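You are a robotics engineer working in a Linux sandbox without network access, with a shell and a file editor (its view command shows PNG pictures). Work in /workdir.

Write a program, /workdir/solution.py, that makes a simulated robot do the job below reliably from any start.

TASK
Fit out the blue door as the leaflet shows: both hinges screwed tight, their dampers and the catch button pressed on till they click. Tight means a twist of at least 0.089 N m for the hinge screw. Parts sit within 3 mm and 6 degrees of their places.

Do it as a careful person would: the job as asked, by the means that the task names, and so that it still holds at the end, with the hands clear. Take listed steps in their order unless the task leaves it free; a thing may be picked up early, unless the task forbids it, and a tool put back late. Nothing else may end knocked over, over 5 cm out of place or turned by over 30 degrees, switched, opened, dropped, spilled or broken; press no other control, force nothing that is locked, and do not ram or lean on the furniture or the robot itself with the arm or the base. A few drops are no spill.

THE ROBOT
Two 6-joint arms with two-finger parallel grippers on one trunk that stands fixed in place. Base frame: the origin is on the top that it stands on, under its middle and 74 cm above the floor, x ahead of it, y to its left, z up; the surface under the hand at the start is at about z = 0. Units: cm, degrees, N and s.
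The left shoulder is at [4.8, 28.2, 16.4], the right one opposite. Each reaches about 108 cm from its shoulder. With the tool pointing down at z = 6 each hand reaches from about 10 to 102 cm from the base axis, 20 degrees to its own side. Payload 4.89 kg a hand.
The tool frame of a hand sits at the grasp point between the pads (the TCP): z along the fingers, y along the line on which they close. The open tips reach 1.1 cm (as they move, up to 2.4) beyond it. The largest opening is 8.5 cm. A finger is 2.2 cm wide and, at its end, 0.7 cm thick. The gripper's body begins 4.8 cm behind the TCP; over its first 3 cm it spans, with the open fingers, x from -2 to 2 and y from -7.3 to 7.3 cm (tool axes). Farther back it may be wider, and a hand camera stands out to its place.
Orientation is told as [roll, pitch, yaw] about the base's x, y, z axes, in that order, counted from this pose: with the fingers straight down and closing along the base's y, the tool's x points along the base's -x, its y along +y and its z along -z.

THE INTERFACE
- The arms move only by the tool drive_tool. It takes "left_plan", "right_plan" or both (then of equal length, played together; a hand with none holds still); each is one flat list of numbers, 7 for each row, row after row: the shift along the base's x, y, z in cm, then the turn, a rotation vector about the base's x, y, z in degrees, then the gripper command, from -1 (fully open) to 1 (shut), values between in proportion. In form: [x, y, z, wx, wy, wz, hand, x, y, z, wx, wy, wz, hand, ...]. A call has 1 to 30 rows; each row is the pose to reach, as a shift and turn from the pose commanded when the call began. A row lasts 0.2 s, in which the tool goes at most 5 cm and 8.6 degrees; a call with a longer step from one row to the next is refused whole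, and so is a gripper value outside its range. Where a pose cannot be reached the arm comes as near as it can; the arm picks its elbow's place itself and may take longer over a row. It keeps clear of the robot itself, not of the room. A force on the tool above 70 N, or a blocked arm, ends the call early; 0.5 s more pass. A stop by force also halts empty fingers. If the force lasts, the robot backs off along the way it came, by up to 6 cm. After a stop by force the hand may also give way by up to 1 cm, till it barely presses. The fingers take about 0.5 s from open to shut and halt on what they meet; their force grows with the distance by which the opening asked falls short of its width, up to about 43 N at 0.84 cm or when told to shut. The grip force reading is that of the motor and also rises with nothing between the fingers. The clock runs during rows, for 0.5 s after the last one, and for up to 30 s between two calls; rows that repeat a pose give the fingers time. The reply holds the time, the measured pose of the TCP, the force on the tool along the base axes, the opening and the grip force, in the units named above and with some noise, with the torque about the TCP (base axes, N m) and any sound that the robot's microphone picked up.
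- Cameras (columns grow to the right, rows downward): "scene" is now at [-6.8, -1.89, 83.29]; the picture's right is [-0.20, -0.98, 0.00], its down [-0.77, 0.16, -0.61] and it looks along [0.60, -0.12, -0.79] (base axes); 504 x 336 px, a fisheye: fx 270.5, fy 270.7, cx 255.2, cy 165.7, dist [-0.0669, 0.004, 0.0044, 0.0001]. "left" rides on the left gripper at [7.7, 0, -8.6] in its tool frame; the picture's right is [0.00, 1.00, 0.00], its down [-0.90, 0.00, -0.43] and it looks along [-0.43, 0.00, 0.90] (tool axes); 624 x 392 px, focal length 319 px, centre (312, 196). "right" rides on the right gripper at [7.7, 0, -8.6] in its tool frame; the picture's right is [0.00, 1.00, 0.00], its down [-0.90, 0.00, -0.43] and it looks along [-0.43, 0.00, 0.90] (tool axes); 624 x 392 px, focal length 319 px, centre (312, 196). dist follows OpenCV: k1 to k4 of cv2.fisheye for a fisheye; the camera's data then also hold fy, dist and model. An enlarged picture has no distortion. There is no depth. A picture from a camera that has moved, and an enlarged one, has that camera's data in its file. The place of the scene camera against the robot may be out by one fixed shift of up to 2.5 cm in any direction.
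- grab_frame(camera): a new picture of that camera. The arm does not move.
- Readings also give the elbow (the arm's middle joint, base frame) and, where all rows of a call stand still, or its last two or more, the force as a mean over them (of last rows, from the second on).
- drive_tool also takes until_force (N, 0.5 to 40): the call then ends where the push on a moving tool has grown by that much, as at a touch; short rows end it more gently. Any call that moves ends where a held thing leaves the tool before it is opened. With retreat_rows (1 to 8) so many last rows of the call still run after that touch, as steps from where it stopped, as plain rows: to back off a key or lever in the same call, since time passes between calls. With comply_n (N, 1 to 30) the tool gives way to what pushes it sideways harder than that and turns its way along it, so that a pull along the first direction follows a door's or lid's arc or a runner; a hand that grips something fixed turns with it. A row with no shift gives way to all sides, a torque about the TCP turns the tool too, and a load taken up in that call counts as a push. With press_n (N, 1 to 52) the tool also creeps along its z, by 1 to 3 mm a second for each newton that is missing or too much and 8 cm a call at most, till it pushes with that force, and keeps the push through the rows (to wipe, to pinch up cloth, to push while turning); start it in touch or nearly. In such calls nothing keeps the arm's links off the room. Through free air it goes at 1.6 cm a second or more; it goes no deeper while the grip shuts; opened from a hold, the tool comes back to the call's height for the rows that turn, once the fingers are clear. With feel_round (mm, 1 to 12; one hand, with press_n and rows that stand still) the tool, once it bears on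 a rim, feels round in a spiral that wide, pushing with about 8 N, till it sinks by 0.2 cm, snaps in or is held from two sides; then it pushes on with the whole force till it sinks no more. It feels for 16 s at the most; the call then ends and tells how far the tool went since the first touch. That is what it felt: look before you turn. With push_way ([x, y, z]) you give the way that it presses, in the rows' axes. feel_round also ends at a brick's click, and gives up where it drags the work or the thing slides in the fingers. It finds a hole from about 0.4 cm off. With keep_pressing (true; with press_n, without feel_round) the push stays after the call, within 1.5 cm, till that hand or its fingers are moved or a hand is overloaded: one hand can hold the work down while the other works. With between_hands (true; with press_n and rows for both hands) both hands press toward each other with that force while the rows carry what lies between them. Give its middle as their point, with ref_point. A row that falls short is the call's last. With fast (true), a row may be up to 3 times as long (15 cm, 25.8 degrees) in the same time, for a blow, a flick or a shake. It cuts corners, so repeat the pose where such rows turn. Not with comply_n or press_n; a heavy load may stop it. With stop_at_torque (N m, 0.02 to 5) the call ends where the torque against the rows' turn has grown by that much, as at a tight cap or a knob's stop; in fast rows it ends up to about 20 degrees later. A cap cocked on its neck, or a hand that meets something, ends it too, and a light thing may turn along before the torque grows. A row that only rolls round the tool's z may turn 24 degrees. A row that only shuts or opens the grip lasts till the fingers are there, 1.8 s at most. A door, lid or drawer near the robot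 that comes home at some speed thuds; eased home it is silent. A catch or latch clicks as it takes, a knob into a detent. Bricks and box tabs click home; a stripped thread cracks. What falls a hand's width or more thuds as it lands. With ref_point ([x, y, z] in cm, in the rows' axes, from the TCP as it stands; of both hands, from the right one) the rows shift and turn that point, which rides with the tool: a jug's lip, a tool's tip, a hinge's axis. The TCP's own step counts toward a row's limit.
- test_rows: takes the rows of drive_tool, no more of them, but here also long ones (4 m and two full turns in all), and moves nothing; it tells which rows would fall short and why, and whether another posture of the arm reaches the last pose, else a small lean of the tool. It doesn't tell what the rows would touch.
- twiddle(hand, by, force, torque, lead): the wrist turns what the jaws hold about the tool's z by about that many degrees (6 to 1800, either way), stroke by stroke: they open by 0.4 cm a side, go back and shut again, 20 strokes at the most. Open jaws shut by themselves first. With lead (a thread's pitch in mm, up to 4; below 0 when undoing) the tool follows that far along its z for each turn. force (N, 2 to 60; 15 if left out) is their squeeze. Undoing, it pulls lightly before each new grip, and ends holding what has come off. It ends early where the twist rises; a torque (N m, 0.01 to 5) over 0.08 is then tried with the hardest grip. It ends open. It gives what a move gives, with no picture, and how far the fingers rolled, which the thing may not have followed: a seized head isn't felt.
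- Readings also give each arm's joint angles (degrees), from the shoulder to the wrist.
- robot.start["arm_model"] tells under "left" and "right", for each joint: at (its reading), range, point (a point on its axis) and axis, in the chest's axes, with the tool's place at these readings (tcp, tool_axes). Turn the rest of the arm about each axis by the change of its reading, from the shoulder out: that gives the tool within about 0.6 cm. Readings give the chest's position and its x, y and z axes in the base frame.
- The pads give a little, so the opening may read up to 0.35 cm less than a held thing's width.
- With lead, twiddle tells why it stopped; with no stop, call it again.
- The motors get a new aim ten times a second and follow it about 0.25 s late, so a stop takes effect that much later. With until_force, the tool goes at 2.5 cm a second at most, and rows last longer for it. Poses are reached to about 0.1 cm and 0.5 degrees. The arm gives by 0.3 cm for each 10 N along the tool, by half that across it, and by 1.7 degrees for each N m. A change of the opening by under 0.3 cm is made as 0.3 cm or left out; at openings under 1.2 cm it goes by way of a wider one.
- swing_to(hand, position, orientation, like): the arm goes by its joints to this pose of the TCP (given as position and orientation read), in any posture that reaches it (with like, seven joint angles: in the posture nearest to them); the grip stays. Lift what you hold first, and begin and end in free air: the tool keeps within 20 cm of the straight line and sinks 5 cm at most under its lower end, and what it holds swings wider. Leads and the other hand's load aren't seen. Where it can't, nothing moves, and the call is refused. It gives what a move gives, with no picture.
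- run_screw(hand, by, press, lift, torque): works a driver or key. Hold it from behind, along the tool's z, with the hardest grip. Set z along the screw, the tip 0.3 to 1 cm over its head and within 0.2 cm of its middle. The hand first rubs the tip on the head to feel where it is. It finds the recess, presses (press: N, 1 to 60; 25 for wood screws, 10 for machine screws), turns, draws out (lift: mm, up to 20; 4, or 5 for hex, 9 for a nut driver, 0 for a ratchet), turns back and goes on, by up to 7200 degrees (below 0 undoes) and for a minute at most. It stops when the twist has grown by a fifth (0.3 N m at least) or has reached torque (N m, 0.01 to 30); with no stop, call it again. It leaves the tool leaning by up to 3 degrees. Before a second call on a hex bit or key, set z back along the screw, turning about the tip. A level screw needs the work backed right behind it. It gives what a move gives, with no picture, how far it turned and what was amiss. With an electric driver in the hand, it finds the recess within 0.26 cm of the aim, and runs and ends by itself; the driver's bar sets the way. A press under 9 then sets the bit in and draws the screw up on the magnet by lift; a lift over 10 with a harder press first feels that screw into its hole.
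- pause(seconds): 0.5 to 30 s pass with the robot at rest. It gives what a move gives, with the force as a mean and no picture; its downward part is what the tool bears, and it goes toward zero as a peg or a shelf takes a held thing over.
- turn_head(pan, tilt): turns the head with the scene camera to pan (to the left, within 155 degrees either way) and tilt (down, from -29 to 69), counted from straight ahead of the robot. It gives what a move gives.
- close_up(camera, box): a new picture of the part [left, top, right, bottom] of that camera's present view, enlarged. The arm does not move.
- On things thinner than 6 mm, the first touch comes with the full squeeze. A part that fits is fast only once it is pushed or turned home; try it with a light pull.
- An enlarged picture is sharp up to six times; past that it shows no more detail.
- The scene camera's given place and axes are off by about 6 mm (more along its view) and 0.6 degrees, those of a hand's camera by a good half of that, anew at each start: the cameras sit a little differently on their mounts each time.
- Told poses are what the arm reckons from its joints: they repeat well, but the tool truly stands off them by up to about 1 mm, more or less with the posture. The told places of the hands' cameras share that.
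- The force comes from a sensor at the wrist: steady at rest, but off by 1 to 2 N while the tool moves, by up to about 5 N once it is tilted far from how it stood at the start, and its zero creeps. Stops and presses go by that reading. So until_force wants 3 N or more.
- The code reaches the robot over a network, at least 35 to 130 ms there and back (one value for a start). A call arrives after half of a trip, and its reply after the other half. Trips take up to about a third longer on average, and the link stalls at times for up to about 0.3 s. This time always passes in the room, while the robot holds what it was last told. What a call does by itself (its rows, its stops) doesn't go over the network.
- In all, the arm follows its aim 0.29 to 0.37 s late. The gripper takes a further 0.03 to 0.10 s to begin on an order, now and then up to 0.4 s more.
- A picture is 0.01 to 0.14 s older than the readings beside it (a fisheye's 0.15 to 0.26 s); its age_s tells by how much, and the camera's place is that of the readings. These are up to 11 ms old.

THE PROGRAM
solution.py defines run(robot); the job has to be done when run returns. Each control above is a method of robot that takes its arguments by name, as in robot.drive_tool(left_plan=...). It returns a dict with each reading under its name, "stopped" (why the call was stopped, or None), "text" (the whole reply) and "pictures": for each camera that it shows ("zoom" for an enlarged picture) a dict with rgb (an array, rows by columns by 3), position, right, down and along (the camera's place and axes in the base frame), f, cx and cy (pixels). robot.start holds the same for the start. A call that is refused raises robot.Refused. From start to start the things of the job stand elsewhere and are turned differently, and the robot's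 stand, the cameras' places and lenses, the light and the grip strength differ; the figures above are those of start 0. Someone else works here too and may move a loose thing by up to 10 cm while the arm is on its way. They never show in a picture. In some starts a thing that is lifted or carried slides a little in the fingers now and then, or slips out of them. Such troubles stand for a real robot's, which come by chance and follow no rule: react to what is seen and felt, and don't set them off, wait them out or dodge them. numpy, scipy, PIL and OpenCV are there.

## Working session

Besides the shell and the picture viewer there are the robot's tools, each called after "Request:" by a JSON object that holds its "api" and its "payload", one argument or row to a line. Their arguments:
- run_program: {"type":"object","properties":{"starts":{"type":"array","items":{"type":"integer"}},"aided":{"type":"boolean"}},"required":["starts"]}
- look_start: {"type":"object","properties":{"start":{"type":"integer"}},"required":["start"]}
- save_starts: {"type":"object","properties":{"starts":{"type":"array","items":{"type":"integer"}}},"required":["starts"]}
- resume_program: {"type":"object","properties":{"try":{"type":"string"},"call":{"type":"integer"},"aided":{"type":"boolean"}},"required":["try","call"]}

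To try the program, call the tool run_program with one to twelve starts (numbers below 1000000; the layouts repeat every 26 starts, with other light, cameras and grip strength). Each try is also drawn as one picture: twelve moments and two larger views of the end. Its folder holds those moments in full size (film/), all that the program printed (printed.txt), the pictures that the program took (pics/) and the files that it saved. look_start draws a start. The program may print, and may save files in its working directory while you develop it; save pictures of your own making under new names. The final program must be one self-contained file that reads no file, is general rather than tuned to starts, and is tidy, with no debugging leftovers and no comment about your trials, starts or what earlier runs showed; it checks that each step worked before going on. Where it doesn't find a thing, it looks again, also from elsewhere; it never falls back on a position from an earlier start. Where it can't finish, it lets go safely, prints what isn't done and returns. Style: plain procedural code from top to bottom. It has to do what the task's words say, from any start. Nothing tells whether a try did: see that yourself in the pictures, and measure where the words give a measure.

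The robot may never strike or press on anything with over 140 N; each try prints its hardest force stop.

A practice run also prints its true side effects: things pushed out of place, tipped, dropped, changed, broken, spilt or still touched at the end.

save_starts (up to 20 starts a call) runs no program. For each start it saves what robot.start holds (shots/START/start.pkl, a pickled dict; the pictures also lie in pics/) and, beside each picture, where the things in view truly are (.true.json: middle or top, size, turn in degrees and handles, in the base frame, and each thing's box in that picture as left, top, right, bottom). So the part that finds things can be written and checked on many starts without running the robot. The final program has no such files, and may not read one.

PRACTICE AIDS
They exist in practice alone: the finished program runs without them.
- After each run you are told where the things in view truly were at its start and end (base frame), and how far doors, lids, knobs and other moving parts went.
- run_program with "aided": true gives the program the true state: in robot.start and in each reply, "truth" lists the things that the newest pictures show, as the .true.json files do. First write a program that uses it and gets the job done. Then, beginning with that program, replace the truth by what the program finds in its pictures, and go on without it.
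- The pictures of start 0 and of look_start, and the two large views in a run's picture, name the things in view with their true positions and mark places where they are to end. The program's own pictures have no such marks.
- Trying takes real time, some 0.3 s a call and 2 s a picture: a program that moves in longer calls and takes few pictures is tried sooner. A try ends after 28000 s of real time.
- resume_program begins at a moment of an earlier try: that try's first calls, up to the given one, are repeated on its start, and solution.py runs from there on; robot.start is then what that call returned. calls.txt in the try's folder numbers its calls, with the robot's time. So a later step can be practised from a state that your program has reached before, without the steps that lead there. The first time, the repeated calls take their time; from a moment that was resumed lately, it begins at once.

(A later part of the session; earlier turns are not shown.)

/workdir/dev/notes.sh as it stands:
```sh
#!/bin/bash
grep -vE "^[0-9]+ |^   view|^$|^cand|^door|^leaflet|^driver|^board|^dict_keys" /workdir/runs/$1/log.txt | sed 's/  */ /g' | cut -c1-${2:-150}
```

```bash
cd /workdir; for s in 113 106; do echo == $s; dev/notes.sh 049_start$s 140 | awk '/^located damper/{p++} p>2' | grep -vE "^CHECK|^SETBACK entry" | sed 's/track door/T/; s/share //' | awk '{printf "%s ; ", $0} /^entry|^PLAN|^SETB|^measured/{print ""}' | cut -c1-250 | head -34; done
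```

```text
== 113
located damper [41.617 30.837 1.896] from [41.665 30.847 1.819] tilt 0.0 0.79 ; PLAN damper {'cost': -1.62, 'contact': [-0.0, -0.0, 1.97], 'width': 2.3, 'opening': 3.3, 'up': [-0.0, 0.0, 1.0], 'rough': False, 'gap': 0.6, ; 
hover [0.028 0.013 0. ] 0.0 0.87 ; wide [-0.043 -0.04 ] yaw -1.59 0.80 ; T [ 0.017 0.031 -0.004] [0.76, -0.84] 0.50 ; load damper [ 0.02 -0.048 0.002] [0.458 0.576 0.69 ] 0.74 plain 0.73 ; entry [0.073 0.007 0.671] ; 
wide [-0.001 -0.019] yaw -1.62 0.76 ; T [ 0.001 0.011 -0.012] [0.78, -0.84] 0.51 ; load damper [ 0.001 -0.003 0.001] [-0.295 0.004 0.178] 0.73 plain 0.73 ; entry [-0.024 0.096 0.719] ; 
wide [ 0.025 -0.009] yaw -1.60 0.79 ; T [-0.001 0.012 -0.01 ] [0.85, -0.84] 0.51 ; load damper [-0. -0. 0.001] [-0.054 0.018 0.033] 0.73 plain 0.73 ; entry [ 0.001 -0.115 0.518] ; 
wide [-0.015 -0.005] yaw -1.62 0.79 ; T [-0.004 0.008 -0.009] [0.85, -0.84] 0.49 ; load damper [-0. -0.001 0.001] [0.018 0.018 0.06 ] 0.74 plain 0.74 ; entry [0.044 0.174 0.747] ; 
wide [-0. -0.047] yaw -1.57 0.82 ; T [-0.002 0.033 -0.011] [0.88, -0.84] 0.49 ; load damper [-0. 0. 0.001] [ 0.011 -0.011 -0.007] 0.73 plain 0.73 ; entry [ 0.01 -0.076 0.556] ; 
SETBACK set_in ; 
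located damper [23.327 5.644 2.748] from [23.318 5.597 2.805] tilt 1.0 0.63 ; PLAN damper {'cost': -1.62, 'contact': [-0.0, -0.0, 1.97], 'width': 2.3, 'opening': 3.3, 'up': [-0.0, 0.0, 1.0], 'rough': False, 'gap': 0.6, ; 
hover [ 0.012 -0.016 0. ] 0.2 0.82 ; wide [-0.031 -0.016] yaw -1.57 0.76 ; T [ 0.006 0.015 -0.008] [0.81, -0.84] 0.49 ; load damper [ 0.015 -0.034 0.001] [0.559 0.075 0.568] 0.75 plain 0.75 ; entry [ 0.05 -0.12 0.524] ; 
wide [0.01 0.009] yaw -1.58 0.75 ; T [ 0.009 -0.006 -0.018] [0.83, -0.84] 0.49 ; load damper [ 0. -0.001 0.001] [-0.361 0.012 0.226] 0.77 plain 0.77 ; entry [0.024 0.092 0.683] ; 
wide [-0.007 -0.027] yaw -1.61 0.77 ; T [ 0.01 0.014 -0.015] [0.89, -0.84] 0.49 ; load damper [-0. -0. 0.001] [-0.048 0.054 0.018] 0.77 plain 0.77 ; entry [-0.011 -0.086 0.493] ; 
wide [-0.002 -0.017] yaw -1.60 0.77 ; T [ 0.001 0.019 -0.013] [0.79, -0.84] 0.50 ; load damper [ 0. -0.001 0.001] [ 0.018 -0.022 0.006] 0.77 plain 0.77 ; entry [-0.004 0.14 0.682] ; 
wide [-0.012 -0.009] yaw -1.60 0.78 ; T [ 0.01 0.015 -0.017] [0.84, -0.84] 0.49 ; load damper [-0.001 -0. 0.001] [ 0.04 0.034 -0.023] 0.77 plain 0.77 ; entry [-0.003 -0.092 0.501] ; 
SETBACK set_in ; 
located damper [23.361 5.663 2.775] from [23.351 5.651 2.773] tilt 1.0 0.62 ; PLAN damper {'cost': -1.62, 'contact': [-0.0, -0.0, 1.97], 'width': 2.3, 'opening': 3.3, 'up': [-0.0, 0.0, 1.0], 'rough': False, 'gap': 0.6, ; 
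hover [-0.007 -0.015 0. ] 0.2 0.84 ; wide [-0.004 -0.01 ] yaw -1.57 0.79 ; T [-0.002 0.009 -0.016] [0.85, -0.84] 0.49 ; load damper [ 0.011 -0.036 0.001] [ 0.642 -0.256 0.636] 0.75 plain 0.75 ; entry [ 0.007 -0.117 0.491] ; 
wide [ 0.015 -0.028] yaw -1.54 0.77 ; T [ 0.009 -0.004 -0.008] [0.83, -0.84] 0.50 ; load damper [ 0. -0.002 0.001] [-0.271 -0.022 0.227] 0.75 plain 0.75 ; entry [0.054 0.142 0.719] ; 
wide [-0.026 0.029] yaw -1.54 0.79 ; T [ 0.009 -0.008 -0.014] [0.87, -0.84] 0.49 ; load damper [-0. -0. 0.001] [-0.052 0.033 0.032] 0.75 plain 0.75 ; entry [-0.014 -0.1 0.519] ; 
wide [ 0.007 -0.007] yaw -1.61 0.78 ; T [ 0.008 0. -0.017] [0.79, -0.84] 0.50 ; load damper [ 0. -0. 0.001] [ 0.033 -0.005 -0.006] 0.75 plain 0.75 ; entry [0.02 0.192 0.718] ; 
wide [0.004 0.006] yaw -1.57 0.77 ; T [ 0.013 0.005 -0.018] [0.76, -0.84] 0.49 ; load damper [-0. -0.001 0.001] [0.045 0.02 0.008] 0.75 plain 0.75 ; entry [-0.043 -0.107 0.427] ; 
SETBACK set_in ; 
located damper [23.421 5.636 2.75 ] from [23.408 5.592 2.786] tilt 1.0 0.61 ; PLAN damper {'cost': -1.62, 'contact': [0.0, 0.0, 1.97], 'width': 2.3, 'opening': 3.3, 'up': [-0.0, 0.0, 1.0], 'rough': False, 'gap': 0.6, ' ; 
hover [-0.019 -0.028 0. ] 0.2 0.81 ; wide [-0.064 0.032] yaw -1.51 0.82 ; T [-0.01 -0.013 -0.007] [0.81, -0.84] 0.49 ; load damper [-0.008 -0.037 0.001] [ 0.412 -0.231 0.614] 0.76 plain 0.76 ; entry [0.057 0.027 0.677] ; 
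wide [ 0.016 -0.029] yaw -1.45 0.78 ; T [ 0.01 0.025 -0.018] [0.86, -0.84] 0.48 ; load damper [-0. -0.002 0.001] [-0.258 -0.004 0.213] 0.77 plain 0.77 ; entry [0.034 0.072 0.696] ; 
wide [-0.002 0.059] yaw -1.55 0.81 ; T [-0. -0.022 -0.013] [0.78, -0.84] 0.47 ; load damper [0. 0. 0.001] [-0.047 -0.016 0.017] 0.76 plain 0.76 ; entry [-0.016 -0.135 0.486] ; 
wide [-0.023 -0.04 ] yaw -1.52 0.80 ; T [ 0.014 0.01 -0.019] [0.88, -0.84] 0.49 ; load damper [-0. 0.001 0.001] [ 0.019 0.01 -0.012] 0.76 plain 0.76 ; entry [0.042 0.228 0.685] ; 
wide [-0.012 -0.024] yaw -1.53 0.77 ; T [ 0.007 0.016 -0.014] [0.82, -0.84] 0.49 ; load damper [-0. -0.001 0.001] [ 0.035 0.006 -0.006] 0.76 plain 0.76 ; entry [-0.02 -0.135 0.494] ; 
SETBACK set_in ; 
located damper [23.288 5.726 2.769] from [23.293 5.676 2.765] tilt 1.0 0.57 ; PLAN damper {'cost': -1.62, 'contact': [0.0, -0.0, 1.97], 'width': 2.3, 'opening': 3.3, 'up': [-0.0, 0.0, 1.0], 'rough': False, 'gap': 0.6,  ; 
hover [ 0.012 -0.024 0. ] 0.2 0.82 ; wide [0.02 0.043] yaw -1.50 0.79 ; T [-0.007 -0.023 -0.006] [0.74, -0.84] 0.51 ; load damper [ 0.015 -0.026 0.001] [ 0.017 -0.156 0.605] 0.75 plain 0.75 ; entry [ 0.021 -0.001 0.68 ] ; 
wide [ 0.011 -0.077] yaw -1.49 0.82 ; T [ 0.002 0.035 -0.008] [0.93, -0.84] 0.48 ; load damper [ 0. -0.005 0.001] [ 0.036 -0.019 0.092] 0.76 plain 0.76 ; entry [0.057 0.115 0.728] ; 
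wide [-0.01 0.038] yaw -1.49 0.82 ; T [ 0.004 -0.024 -0.009] [0.82, -0.84] 0.50 ; load damper [ 0. -0.003 0.001] [ 0.57 -0.015 -0.179] 0.76 plain 0.76 ; entry [ 0.044 -0.102 0.508] ; 
wide [-0.008 -0.015] yaw -1.48 0.78 ; T [ 0.006 0.011 -0.01 ] [0.89, -0.84] 0.50 ; load damper [-0. 0.003 0.001] [-0.425 -0.061 0.137] 0.77 plain 0.77 ; entry [0.009 0.194 0.716] ; 
wide [0.005 0.016] yaw -1.53 0.77 ; T [ 0.003 -0.003 -0.012] [0.85, -0.84] 0.49 ; load damper [0. 0.001 0.001] [-0.098 -0.024 -0.003] 0.77 plain 0.77 ; entry [-0.05 -0.115 0.505] ; 
== 106
located damper [39.931 15.495 1.896] from [39.92 15.487 1.897] tilt 1.0 0.67 ; PLAN damper {'cost': -1.62, 'contact': [-0.0, 0.0, 1.97], 'width': 2.3, 'opening': 3.3, 'up': [-0.0, 0.01, 1.0], 'rough': False, 'gap': 0.6, ; 
hover [ 0.015 -0.043 0. ] 0.0 0.85 ; wide [-0.01 -0.019] yaw -3.01 0.79 ; T [ 0.007 0.033 -0.011] [0.47, -1.97] 0.45 ; load damper [0.11 0.018 0.003] [0.617 2.557 0.381] 0.48 plain 0.48 ; entry [-0.025 -0.027 0.275] ; 
wide [ 0.087 -0.005] yaw -3.11 0.79 ; T [-0.001 0.024 -0. ] [0.44, -1.97] 0.44 ; load damper [0.008 0.045 0.003] [-1.263 0.161 -0.772] 0.53 plain 0.52 ; entry [0.027 0.059 0.807] ; 
wide [-0.017 -0.02 ] yaw -3.01 0.81 ; T [ 0.007 0.044 -0.01 ] [0.53, -1.97] 0.47 ; load damper [0. 0.016 0.003] [ 0.507 -0.165 -0.772] 0.57 plain 0.57 ; entry [-0.003 -0.043 0.256] ; 
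wide [ 0.071 -0.044] yaw -3.30 0.78 ; T [ 0.004 0.027 -0.005] [-0.33, -1.97] 0.41 ; load damper [0.001 0.003 0.003] [ 0.157 -0.165 -0.148] 0.58 plain 0.58 ; entry [-0.025 0.012 0.772] ; 
wide [0.027 0.005] yaw -3.21 0.78 ; T [0.002 0.024 0.004] [0.11, -1.97] 0.40 ; load damper [0. 0.001 0.003] [ 0.018 -0.059 -0.073] 0.58 plain 0.58 ; entry [ 0.011 -0.105 0.25 ] ; 
wide [ 0.157 -0.216] yaw -3.48 0.80 ; T [ 0.022 0.049 -0.01 ] [0.34, -1.97] 0.37 ; measured damper [ 0.02 -0.032 0.142] [-1.178 0.195 -0.311] 0.59 ; 
wide [-0.088 -0.026] yaw -3.62 0.81 ; T [ 0.05 0.015 -0.017] [0.62, -1.97] 0.35 ; measured damper [0.045 0.002 0.032] [ 0.09 0.224 -0.008] 0.67 ; 
located damper [50.999 19.957 1.241] from [50.972 20.012 1.141] tilt 90.0 0.59 ; PLAN damper {'cost': 0.62, 'contact': [-0.0, 0.0, 2.08], 'width': 3.9, 'opening': 4.9, 'up': [-0.0, -0.0, 1.0], 'rough': True, 'gap': 0.4, ' ; 
hover [-0.031 0.071 0. ] 0.0 0.68 ; located damper [27.915 2.033 2.95 ] from [27.927 1.989 3.03 ] tilt 89.0 0.57 ; PLAN damper {'cost': -0.03, 'contact': [-0.35, 0.0, 1.83], 'width': 3.9, 'opening': 4.9, 'up': [-0.0, 0.0, 1.0], 'rough': True, 'gap': 
hover [0.011 0.041 0. ] 0.1 0.71 ; located damper [27.937 2.003 2.73 ] from [27.917 2.054 2.832] tilt 0.0 0.64 ; PLAN damper {'cost': -1.62, 'contact': [-0.0, -0.0, 1.97], 'width': 2.3, 'opening': 3.3, 'up': [-0.0, 0.0, 1.0], 'rough': False, 'gap': 0
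hover [0.006 0.025 0. ] 0.0 0.72 ; wide [0.03 0.026] yaw -3.66 0.78 ; T [0.01 0.042 0. ] [0.62, 0.6] 0.35 ; load damper [-0.017 0.04 0. ] [ 0.134 -0.338 -0.236] 0.74 plain 0.74 ; entry [ 0.011 -0.032 0.647] ; 
wide [-0.002 -0.044] yaw -3.60 0.82 ; T [ 0.004 0.031 -0.001] [0.62, 1.67] 0.42 ; load damper [-0.001 0.006 0. ] [-0.038 -0.112 -0.082] 0.76 plain 0.76 ; entry [-0.017 0.13 0.638] ; 
wide [-0.047 -0.046] yaw -3.64 0.82 ; T [ 0.011 0.036 -0. ] [0.62, 1.76] 0.42 ; load damper [-0. 0.003 -0. ] [-0.022 0.001 -0.028] 0.76 plain 0.76 ; entry [-0.049 -0.139 0.658] ; 
wide [ 0.026 -0.052] yaw -3.63 0.78 ; T [ 0.004 0.039 -0.004] [0.62, 1.81] 0.41 ; load damper [-0. 0. 0.] [ 0.039 -0.023 -0.011] 0.76 plain 0.76 ; entry [-0.009 0.183 0.649] ; 
wide [ 0.003 -0.012] yaw -3.60 0.77 ; T [ 0.006 0.026 -0.001] [0.62, 1.8] 0.42 ; load damper [-0. -0.001 0. ] [0.003 0.055 0.055] 0.76 plain 0.76 ; entry [ 0.02 -0.157 0.658] ; 
SETBACK set_in ; 
located damper [27.886 2.034 2.767] from [27.94 2.089 2.747] tilt 1.0 0.64 ; PLAN damper {'cost': -1.62, 'contact': [-0.0, 0.0, 1.97], 'width': 2.3, 'opening': 3.3, 'up': [0.0, 0.01, 1.0], 'rough': False, 'gap': 0.6,  ; 
hover [0.028 0.011 0. ] 0.2 0.75 ; wide [-0.018 -0.023] yaw -3.65 0.77 ; T [ 0.004 0.034 -0.005] [0.62, 1.74] 0.41 ; load damper [0.004 0.052 0.001] [-0.862 0.168 0.12 ] 0.73 plain 0.72 ; entry [ 0.024 -0.006 0.701] ; 
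wide [ 0.019 -0.036] yaw -3.59 0.77 ; T [0.014 0.039 0.001] [0.62, 1.67] 0.42 ; load damper [0. 0.007 0.001] [ 0.205 -0.056 -0.355] 0.74 plain 0.74 ; entry [0.011 0.095 0.681] ; 
wide [-0.023 -0.064] yaw -3.61 0.84 ; T [ 0.007 0.037 -0.01 ] [0.62, 1.87] 0.43 ; load damper [0.001 0.001 0.001] [ 0.03 -0.05 -0.067] 0.75 plain 0.75 ; entry [-0.049 -0.077 0.689] ; 
wide [ 0.005 -0.028] yaw -3.60 0.77 ; T [ 0.003 0.041 -0.01 ] [0.62, 1.84] 0.41 ; load damper [-0.001 -0. 0.001] [0.042 0.047 0.003] 0.75 plain 0.75 ; entry [0.002 0.151 0.669] ; 
wide [-0.004 0.008] yaw -3.62 0.78 ; T [ 0.004 0.018 -0.003] [0.62, 1.73] 0.41 ; load damper [-0. 0. 0.001] [ 0.001 0.012 -0.033] 0.75 plain 0.75 ; entry [ 0.046 -0.162 0.689] ; 
SETBACK set_in ; 
located damper [27.901 2.022 2.79 ] from [27.868 2.065 2.757] tilt 1.0 0.62 ; PLAN damper {'cost': -1.62, 'contact': [-0.0, -0.0, 1.97], 'width': 2.3, 'opening': 3.3, 'up': [0.0, 0.01, 1.0], 'rough': False, 'gap': 0.6, ; 
hover [-0.022 0.018 0. ] 0.3 0.77 ; wide [ 0.006 -0.013] yaw -3.67 0.79 ; T [ 0.007 0.019 -0.002] [0.62, 1.65] 0.42 ; load damper [0.009 0.047 0.001] [-0.917 -0.089 -0.095] 0.72 plain 0.72 ; entry [-0.02 0.003 0.718] ; 
wide [-0.031 -0.046] yaw -3.58 0.84 ; T [ 0.006 0.036 -0.005] [0.62, 1.76] 0.41 ; load damper [-0. 0.006 0.001] [ 0.979 -0.011 -0.538] 0.75 plain 0.74 ; entry [0.05 0.024 0.697] ; 
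wide [ 0.008 -0.054] yaw -3.63 0.80 ; T [ 0.004 0.037 -0.008] [0.62, 0.77] 0.34 ; load damper [-0. 0.001 0.001] [-0.351 0.01 0.091] 0.75 plain 0.75 ; entry [-0.019 -0.077 0.687] ; 
wide [ 0.003 -0.004] yaw -3.60 0.78 ; T [ 0.003 0.035 -0.006] [0.62, 1.75] 0.41 ; load damper [ 0. -0.001 0.001] [-0.07 0.008 0.032] 0.75 plain 0.75 ; entry [0.019 0.142 0.686] ; 
wide [-0.005 -0.045] yaw -3.58 0.80 ; T [ 0.004 0.027 -0.006] [0.62, 1.84] 0.43 ; load damper [-0.001 0. 0.001] [-0.032 0.017 -0.01 ] 0.75 plain 0.75 ; entry [-0.066 -0.096 0.716] ; 
SETBACK set_in ; 
located damper [27.98 2.014 2.759] from [27.984 2.051 2.786] tilt 1.0 0.61 ; PLAN damper {'cost': -1.62, 'contact': [0.0, -0.0, 1.97], 'width': 2.3, 'opening': 3.3, 'up': [0.0, 0.01, 1.0], 'rough': False, 'gap': 0.6,  ; 
hover [-0.01 0.038 0. ] 0.4 0.70 ; wide [-0.018 0.027] yaw -3.58 0.77 ; T [ 0.007 0.038 -0.003] [0.62, 1.62] 0.37 ; load damper [0.11 0.015 0.003] [1.168 1.35 0.267] 0.53 plain 0.52 ; entry [-0.032 0.022 0.873] ; 
wide [-0.002 -0.065] yaw -3.64 0.85 ; T [ 0.007 0.024 -0.005] [0.62, 1.74] 0.40 ; load damper [0.007 0.043 0.003] [-1.661 -0.036 -0.641] 0.57 plain 0.56 ; entry [-0.002 0.093 0.896] ; 
```

```bash
cd /workdir; wc -l src/*.py dev/hooks.py; cat src/8job.py
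```

```text
  264 src/1vis.py
   47 src/2models.py
  329 src/3arm.py
  108 src/4look.py
  132 src/5find.py
   65 src/6locate.py
  134 src/7grip.py
  502 src/8job.py
   40 dev/hooks.py
 1621 total

# ---------------------------------------------------------------- keeping track of things

SEEN = 0.25
STIFFNESS = 33.0


def loose(kind=None):
    return [t for t in state["things"] if t["kind"] in PARTS and kind in (None, t["kind"]) and "seat" not in t]


def fitted():
    return [t for t in state["things"] if "seat" in t]


def set_pose(thing, T):
    """Note where a thing is; what is fitted to the door goes with it."""
    thing["pose"] = T
    for part in fitted():
        part["pose"] = door()["pose"] @ part["seat"]


def attach(part, seat):
    part["seat"], part["pose"] = seat, door()["pose"] @ seat


def track(thing, views, point, but=None):
    """Follow the door or a board, which slide easily, in pictures of a point. Tells whether the pictures show it.

    The parts on the door help, and each hinge may have turned in its cup.
    """
    things = [thing] + [t for t in fitted() if thing is door() and t is not but]

    def moved(x, i):
        return shift(point) @ nudge([*x[:2], 0, 0, 0, x[2]]) @ shift(-point) @ things[i]["pose"] @ spin(x[3 + i] * Z)

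    sights = [(t["shape"], v, lambda x, view, i=i: inverse(view["camera"]) @ moved(x, i)) for i, t in enumerate(things) for v in screened(views, t)]
    spread = [0.3, 0.3, 0.03 if thing is door() else 0.2] + [1.5 if t["kind"] == "hinge" else 0.01 for t in things]
    x, share = align(sights, spread, [0.6, 0.4, 0.25, 0.15, 0.1, 0.07], 0.05)
    if share > SEEN:
        for i, part in enumerate(things[1:]):
            part["seat"] = part["seat"] @ spin(x[4 + i] * Z)
        set_pose(thing, moved(x, 0))
    note("track", thing["kind"], x[:3], [round(float(turn_vector(t["seat"][:3, :3])[2]), 2) for t in things if t["kind"] == "hinge"], "share %.2f" % share)  # DEV
    return share > SEEN


def track_door(hand, views, point, but=None):
    """Follow the door, first in a wide picture, which tells how it is turned, and then in the close ones."""
    T, share = fit(DOOR, door()["pose"], screened([snap(hand, point, 20)], door()), flat(0.5, 1), [1.2, 0.8, 0.5, 0.35, 0.25], shift(point))
    note("wide", (apply(T @ inverse(door()["pose"]), point) - point)[:2], "yaw %.2f share %.2f" % (turn_vector(T[:3, :3])[2], share))  # DEV
    if share > SEEN:
        set_pose(door(), T)
    return track(door(), views, point, but)


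def note_fixed(views):
    for kind, T in find_fixed(views).items():
        set_pose((known(kind) or [add_thing(kind, T)])[0], T)


def look_over_table():
    """Find the fixed things in an overview, which is taken from elsewhere each time. Returns its pictures."""
    tag("over")  # DEV
    views = overview(*((0, 0), (4, 60), (-3, -60))[state["surveys"] % 3])
    state["surveys"] += 1
    note_fixed(views)
    return views


def inspect(part):
    """Look closely at the place where a part should be, and note how it lies. Tells whether it is there."""
    kind, radius = part["kind"], PARTS[part["kind"]][2]
    tag("see_" + kind)  # DEV
    for attempt in range(2):
        centre, views = middle_of(kind, part["pose"]), []
        for hand in nearer_first(centre):
            views += look_round(hand, centre, radius, 90 + 60 * attempt) if len(views) < 2 else []
        if len(views) < 2:
            return False
        part["pose"], share = locate(kind, views, centre)
        middle = middle_of(kind, part["pose"])
        note("located", kind, middle, "from", centre, "tilt", angle(part["pose"][:3, 2], Z).round(), "share %.2f" % share)  # DEV
        if share < SEEN - 0.08 or (share > SEEN + 0.07 and np.linalg.norm((middle - centre)[:2]) < radius / 2):
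            break
    slabs = [(t, placed(t["shape"]["solids"][0], t["pose"])) for t in known("door") + known("hinge board") + known("screw board")]
    others = [placed(s, t["pose"]) for t in loose() + fitted() if t is not part for s in t["shape"]["solids"]]
    if share < SEEN + 0.03 or clearance(middle[None, None], [s for _, s in slabs] + others)[0] < 0.1:
        return False
    for thing, slab in slabs:
        if kind == "screw" and clearance(np.array([[[*middle[:2], 0.8]]]), [slab])[0] < 1.9:
            track(thing, views, middle)
    return True


def find_parts(views):
    """Seek the parts that are missing in an overview."""
    for kind, (count, middle, _) in PARTS.items():
        places = itertools.islice(candidates(views, kind), count + 4)
        while len(known(kind)) < count and (centre := next(places, None)) is not None:
            part = add_thing(kind, shift(centre - middle))
            if not inspect(part):
                forget(part)


def next_part(kind):
    """The loose part of this kind that is easiest to take, freshly looked at; None if none is found."""
    for attempt in range(4):
        if state["lost"] or not loose(kind):
            state["lost"] = False
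            for part in loose() if attempt > 1 else ():
                forget(part)
            find_parts(look_over_table())
        if loose(kind):
            part = min(loose(kind), key=lambda p: (not p.get("laid"), min([g["cost"] for g in grasps(p)] + [99]) + 3 * p.get("setbacks", 0)))
            if inspect(part):
                return part
            forget(part)
            state["lost"] = True
    return None

# ---------------------------------------------------------------- handling

def holding(hand):
    """Whether the part is still between the fingers; one that is gone has to be sought again."""
    if state["load"][hand] and reading(hand, "width") < 0.25:
        note("SLIPPED OUT")  # DEV
        state["load"][hand], state["lost"] = None, True
    return state["load"][hand] is not None


def upward_force(hand):
    return reading(hand, "contact_force")[2]


def resists(hand, free):
    """Whether what the hand holds stands a light pull; free is the force that was read in free air."""
    here = shift((upward_force(hand) - free) / STIFFNESS * Z) @ state["aim"][hand]
    play(hand, [shift(0.17 * Z) @ here] + [shift(0.34 * Z) @ here] * 3)
    pull = free - upward_force(hand)
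    note("pull %.1f" % pull)  # DEV
    play(hand, [shift(z * Z) @ here for z in (0.25, 0.17, 0.08, 0, 0)])
    return pull > 2.5


def take(part, grasp):
    """Pick a part up. Tells whether it is in the hand."""
    hand, kind, up = grasp["hand"], part["kind"], grasp["up"]
    tag("take_" + kind)  # DEV
    set_fingers(hand, grasp["opening"])
    if not travel(hand, shift(2.5 * up) @ grasp["tool"]):
        return False
    view = snap(hand, middle_of(kind, part["pose"]), PARTS[kind][2])
    T, share = refit(kind, part["pose"], screened([view], part), flat(0.15, 2))
    note("hover", (T - part["pose"])[:3, 3], "%.1f share %.2f" % (difference(T, part["pose"])[1], share))  # DEV
    if share < SEEN - 0.05 or difference(T, part["pose"])[0] > 0.4:
        return False
    G = T @ inverse(part["pose"]) @ grasp["tool"]
    if move(hand, shift(1.8 * up) @ G) and lower(hand, G, 5) < 0.17:
        free = upward_force(hand)
        part["held"] = inverse(tool(hand)) @ G @ grasp["held"]
        part["held"][1, 3] = grasp["held"][1, 3]
        width = set_fingers(hand, 0)
        if width > 0.25 and (grasp["rough"] or abs(width - grasp["width"]) < 0.25) and not (part.get("was set") and resists(hand, free)):
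            forget(part)
            state["load"][hand] = part
            move(hand, shift(2.5 * up) @ G)
            return holding(hand)
        set_fingers(hand, grasp["opening"])
    move(hand, shift(2.5 * up) @ G)
    return False


def look_at_load(hand, grasp):
    """Measure how the part sits between the pads. Tells whether the picture shows it.

    One picture doesn't tell the depth, so the part is only taken to have swung, or slid across the line of sight.
    """
    part = state["load"][hand]
    kind, T = part["kind"], tool(hand) @ part["held"]
    ray = unit((grasp["contact"] - MOUNT[:3, 3]) * [1, 0, 1])
    frame = tool(hand) @ pose(np.c_[np.cross(Y, ray), Y, ray], grasp["contact"])
    views = screened([snap(hand, middle_of(kind, T), PARTS[kind][2])], part)
    fits = []
    for slide, swung, cocked in itertools.product((0, -0.25, 0.25, -0.5, 0.5), (0, -15, 15, -30, 30), (0, -3, 3)):
        if not cocked or not (slide or swung):
            moved = bool(slide or swung)
            start = frame @ nudge([slide, 0, 0, cocked, swung, 0]) @ inverse(frame) @ T
            found, share = refit(kind, start, views, [0.15 if moved else 0.05, 0.03, 0.01, 2, 8 if moved else 3, 2], frame)
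            fits.append((share - 0.08 * moved, found))
    share, best = max(fits, key=lambda f: f[0])
    d = inverse(frame) @ best @ inverse(T) @ frame  # DEV
    note("load", kind, d[:3, 3], turn_vector(d[:3, :3]), "share %.2f plain %.2f" % (share, fits[0][0]))  # DEV
    if share > SEEN - 0.05:
        part["held"] = inverse(tool(hand)) @ best
    return share > SEEN - 0.05


def let_go(hand):
    """Open a little and leave the part where it is."""
    part, state["load"][hand] = state["load"][hand], None
    part["pose"] = tool(hand) @ part["held"]
    state["things"].append(part)
    set_fingers(hand, max(reading(hand, "width") + 0.7, 1.4))
    rise(hand, 3)


def lay_down(hand, grasp):
    """Set the part in the hand down on the door, by touch."""
    part = state["load"][hand]
    tag("lay_" + part["kind"])  # DEV
    for attempt in range(4):
        end = attempt < 2 and best_place(part, {**grasp, "held": part["held"]}, resting_places(part, hand), hand)
        above = shift(1.6 * Z) @ end[1][0] @ inverse(part["held"]) if end else pose(facing(0), free_spot(part, hand) + 9 * Z)
        if travel(hand, above) or not holding(hand):
            break
        rise(hand, 3)
    for _ in range(16):
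        if not holding(hand) or lower(hand, shift(-2.5 * Z) @ state["aim"][hand], 4) > 0.2:
            break
    if holding(hand):
        part["laid"] = True
        let_go(hand)

# ---------------------------------------------------------------- fitting

# How far above its seat a part comes to rest when it is set in, and how far above that its lower end is clear.
ENTRY = {"hinge": (0.0, 1.6), "screw": (1.05, 0.6), "damper": (0.15, 1.2), "button": (0.2, 1.2)}
TIGHT = 0.089
LEAD = 0.18
STARTING_TURN = 40


def entries(kind, seat):
    """The places from which a part can be set on its seat. A screw is then turned a little, to start its thread."""
    P = door()["pose"] @ seat @ shift(ENTRY[kind][0] * Z)
    return [(0, [P @ spin((a - b) * Z) for b in ((0, STARTING_TURN / 2, STARTING_TURN) if kind == "screw" else [0])])
            for a in (range(0, 360, 20) if kind in ("screw", "button") else [0])]


def start_thread(hand, free):
    """Turn the screw that the hand has set on its hole, with a light push. Tells whether the thread has caught."""
    held = state["load"][hand]["held"]
    axis = shift((state["aim"][hand] @ held)[:3, 3])
    play(hand, [shift(-0.17 * Z) @ axis @ spin(-a * Z) @ inverse(axis) @ state["aim"][hand] for a in np.clip(np.arange(-14, STARTING_TURN + 21, 7), 0, STARTING_TURN)])
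    return holding(hand) and resists(hand, free)


def set_in(hand, grasp, seat):
    """Bring the part in the hand to its seat, set it in and let go. Tells whether it went in."""
    part = state["load"][hand]
    kind = part["kind"]
    tag("set_" + kind)  # DEV
    for aside in np.outer([0, 0.08, -0.08, 0.15, -0.15], Y if kind == "damper" else X):
        end = holding(hand) and best_place(part, {**grasp, "held": part["held"]}, entries(kind, seat), hand)
        if not end:
            return False
        way, E = [inverse(door()["pose"]) @ P for P in end[1]], end[1][0] @ inverse(part["held"])
        if not travel(hand, shift(3.5 * Z - 3.5 * unit(E[:3, 0] * [1, 1, 0])) @ E, end[1][-1] @ inverse(part["held"])):
            continue
        spot = apply(door()["pose"], seat[:3, 3])
        if not track_door(hand, [snap(hand, spot, 5.5)], spot):
            look_over_table()
            continue
        if not holding(hand) or not look_at_load(hand, grasp):
            return False
        if not best_place(part, {**grasp, "held": part["held"]}, [(0, [door()["pose"] @ P for P in way])], hand):
            continue
        E = door()["pose"] @ shift(aside) @ way[0] @ inverse(part["held"])
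        if move(hand, shift(3 * Z) @ E) and move(hand, shift(ENTRY[kind][1] * Z) @ E) and holding(hand):
            free = upward_force(hand)
            lower(hand, shift(-0.4 * Z) @ E, 6)
            note("entry", (tool(hand) @ part["held"] - door()["pose"] @ way[0])[:3, 3])  # DEV
            if holding(hand) and tool(hand)[2, 3] - E[2, 3] < 0.25 and (kind != "screw" or start_thread(hand, free)):
                part["was set"] = True
                let_go(hand)
                return True
        note("SETBACK entry")  # DEV
        rise(hand, 3)
    return False


def measure(hand, part, seat, heights):
    """Look at a part on its seat, at about one of these heights above it. Returns its pose against the seat; None if it isn't there."""
    kind = part["kind"]
    for attempt in range(2):
        tag("check_" + kind)  # DEV
        spot = middle_of(kind, door()["pose"] @ seat @ shift(np.mean(heights) * Z))
        views = look_round(hand, spot, max(4.0, 1.2 * PARTS[kind][2]), 60 + 60 * attempt)
        if not views or not track_door(hand, views, spot, part):
            look_over_table()
            continue
        S, views = door()["pose"] @ seat, screened(views, part)
        T, share = max((refit(kind, S @ shift(z * Z), views, [0.1, 0.1, 0.15, 2, 2, 2]) for z in heights), key=lambda f: f[1])
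        off = inverse(S) @ T
        note("measured", kind, off[:3, 3], turn_vector(off[:3, :3]), "share %.2f" % share)  # DEV
        if share > SEEN and np.linalg.norm(off[:2, 3]) < 0.27 and angle(off[:3, 2], Z) < 5:
            part["pose"] = T
            return off
    return None


def upright(hand, point, yaw=0):
    """The tool pointing down with its fingertips at a point of the door, turned so far from closing along the hinges' arms."""
    return door()["pose"] @ pose(facing(yaw - 90 * SIDE[hand]), point + tip_length(0.9) * Z)


def grips_head(hand):
    return 0.7 < set_fingers(hand, 0) < 1.05


def straddle(hand, seat, height):
    """Feel for the flange with the fingers on either side of a screw's head. Returns the point where they touch; None if they don't get there."""
    set_fingers(hand, 1.4)
    if not travel(hand, upright(hand, seat[:3, 3] + (height + 1.2) * Z)):
        return None
    lower(hand, upright(hand, seat[:3, 3] - 0.4 * Z), 4)
    flange = tool(hand)[2, 3] - upright(hand, seat[:3, 3])[2, 3]
    note("flange %.3f" % flange)  # DEV
    return seat[:3, 3] + flange * Z if abs(flange) < 0.2 else None


def run_down(hand, flange, height):
    """Spin a screw in between the fingertips, in long strokes that pass over the hinge's knuckle, till its head is nearly down."""
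    tag("run")  # DEV
    heads = np.linspace(height, 0.14, int((height - 0.14) / LEAD * 360 / 240) + 2)
    stroke, tips = 360 * (heads[0] - heads[1]) / LEAD, np.maximum(heads - 0.15, 0.22)
    if not move(hand, upright(hand, flange + tips[0] * Z)):
        return
    back = stroke / 2 - SIDE[hand] * reading(hand, "joint angles")[6]
    for sink in -np.diff(tips):
        if roll(hand, back, 20) or not grips_head(hand) or roll(hand, -stroke, 20, sink):
            return
        set_fingers(hand, 1.4)
        back = stroke


def tighten(hand, flange):
    """Turn a screw in short strokes till it has stood the twist twice. Tells whether it has.

    The hand rolls back a little at a stop, so two strokes in which the fingers slide round the head come last.
    """
    tag("tighten")  # DEV
    start, firm = upright(hand, flange + 0.04 * Z, 35), 0
    for _ in range(18):
        if not drive(hand, line(state["aim"][hand], start)) or not grips_head(hand):
            return False
        if firm < 2:
            stopped = roll(hand, -70, 4, stop_at_torque=TIGHT + 0.005)
            firm = firm + 1 if stopped and (firm == 0 or difference(tool(hand), start)[1] < 45) else int(stopped)
        elif not roll(hand, -70, 7) and reading(hand, "width") > 0.7:
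            firm += 1
        set_fingers(hand, 1.4)
        if firm == 4:
            return True
    return False


def screw_home(seat):
    """Screw the screw that stands in this hole down and tight. Tells whether it is."""
    screw = min(known("screw"), key=lambda s: np.linalg.norm((s["pose"] - door()["pose"] @ seat)[:2, 3]))
    for attempt in range(6):
        checkpoint("home")  # DEV
        hand = nearer_first(screw["pose"][:3, 3])[attempt > 3]
        off = measure(hand, screw, seat, np.arange(0, 1.2, 0.15))
        if off is None:
            continue
        attach(screw, seat @ shift(off[2, 3] * Z))
        flange, tight = straddle(hand, seat, off[2, 3]), False
        if flange is not None and off[2, 3] > 0.3:
            run_down(hand, flange, off[2, 3])
        elif flange is not None:
            tight = tighten(hand, flange)
        set_fingers(hand, 1.4)
        rise(hand, 3)
        if tight:
            attach(screw, seat)
            return True
    return False


def press_home(hand, part, seat):
    """Press a part with the shut fingertips till it clicks. Tells whether it has clicked and sits on its seat."""
    heights = [0, ENTRY[part["kind"]][0]]
    if measure(hand, part, seat, heights) is None:
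        return False
    if state["clicks"]:
        return True
    tag("press")  # DEV
    # A damper overhangs the door, so it is pressed on its inner half, where the door doesn't tip.
    top = apply(seat, [-0.6, 0, 1.9] if part["kind"] == "damper" else [0, 0, 0.96])
    set_fingers(hand, 0)
    if travel(hand, upright(hand, top + 1.2 * Z)):
        lower(hand, upright(hand, top - 0.3 * Z), 5)
        for force in (22, 30, 38, 45, 52):
            if not state["clicks"]:
                play(hand, [state["aim"][hand]] * 10, press_n=force)
        rise(hand, 3)
    return state["clicks"] > 0 and measure(hand, part, seat, heights) is not None


def square_up(hinge):
    """Turn a hinge that stands askew in its cup back into line, by closing the fingers on its arm."""
    hand, seat = nearer_first(hinge["pose"][:3, 3])[0], shift(hinge["seat"][:3, 3])
    tag("square")  # DEV
    grip = upright(hand, apply(seat, [5.4, 0, 0.9]), 90 * SIDE[hand])
    set_fingers(hand, 5)
    if travel(hand, shift(2.5 * Z) @ grip):
        if lower(hand, grip, 5) < 0.17:
            for opening in (3.5, 2.5, 1.8, 1.2, 2.5):
                set_fingers(hand, opening)
            attach(hinge, seat)
        rise(hand, 3)


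def settle(hand, part, seat):
    """Check a hinge that was set in, or press a damper or the button home. Tells whether the part is as it should be."""
    if part["kind"] == "screw":
        return True
    checkpoint("fast", hand=hand, part=part, seat=seat)  # DEV
    if part["kind"] == "hinge":
        off = measure(hand, part, seat, [0])
        return off is not None and off[2, 3] < 0.25 and difference(off, np.eye(4))[1] < 2
    return press_home(hand, part, seat)


def install(kind, seat):
    """Fetch a part of this kind and fit it on a seat, which is given in the door's frame. Tells whether that worked."""
    for _ in range(12):
        checkpoint(kind)  # DEV
        for hinge in (h for h in fitted() if h["kind"] == "hinge" and kind == "screw"):
            bare = all(np.linalg.norm((s["seat"] - hinge["seat"])[:2, 3]) > 4 for s in fitted() if s["kind"] == "screw")
            if bare and abs(turn_vector(hinge["seat"][:3, :3])[2]) > 2.5:
                square_up(hinge)
        part = next_part(kind)
        if part is None:
            return False
        grasp = plan(part, entries(kind, seat))
        note("PLAN", kind, grasp and {k: np.round(v, 2).tolist() if k not in ("hand", "rough", "direct") else v for k, v in grasp.items() if k not in ("tool", "held", "place")}, grasp and angle(grasp["tool"][:3, 2], -Z).round())  # DEV
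        if grasp is None or not take(part, grasp):
            note("SETBACK take")  # DEV
            part["setbacks"], part["laid"] = part.get("setbacks", 0) + 1, False
            state["failed"] += [grasp["tool"]] if grasp else []
            continue
        hand, state["clicks"] = grasp["hand"], 0
        if grasp["direct"] and set_in(hand, grasp, seat):
            if settle(hand, part, seat):
                attach(part, seat @ shift(ENTRY[kind][0] * Z) if kind == "screw" else seat)
                return True
            note("SETBACK fast")  # DEV
            part["laid"] = True
        elif holding(hand):
            note("SETBACK set_in" if grasp["direct"] else "")  # DEV
            lay_down(hand, grasp)
    return False


def prepare():
    """Find the door, learn the cameras' places from it, and find the parts. Tells whether the door was found."""
    for _ in range(3):
        views = look_over_table()
        if known("door"):
            tag("cal")  # DEV
            calibrate("right", True)
            calibrate("left", False)
            for view in views:
                view["tool"] = shift(state["offset"][view["hand"]]) @ view["tool"]
                view["camera"] = view["tool"] @ state["mount"][view["hand"]]
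            note_fixed(views)
            find_parts(views)
            return True
    return False


def do_step(kind, place):
    """Fit a part, or tighten a screw, at a place on the door. Tells whether that worked."""
    if kind == "tightening":
        return screw_home(shift(place))
    if kind == "damper":
        hinge = min(known("hinge"), key=lambda h: np.linalg.norm(h["seat"][:3, 3] - place))
        return install(kind, hinge["seat"] @ shift(DAMPER_SEAT))
    return install(kind, shift(place))


DAMPER_SEAT = [4.5, 0, 0.88]
HOLES = [cup + hole + 0.21 * Z for cup in CUPS for hole in FLANGE_HOLES]
STEPS = ([("hinge", cup) for cup in CUPS] + [("screw", hole) for hole in HOLES] + [("tightening", hole) for hole in HOLES]
         + [("damper", cup) for cup in CUPS] + [("button", BUTTON_HOLE)])


def run(robot):
    steps = list(STEPS)
    wake(robot)
    if prepare():
        while steps and do_step(*steps[0]):
            print(steps[0][0], "done", state["reply"]["clock"])  # DEV
            steps.pop(0)
            state["step"] = len(STEPS) - len(steps)  # DEV
    for hand in SIDE:
        park(hand)
    checkpoint("end")  # DEV
    print("Not done: " + ", ".join(kind for kind, _ in steps) if steps else "The door is fitted out.")
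```

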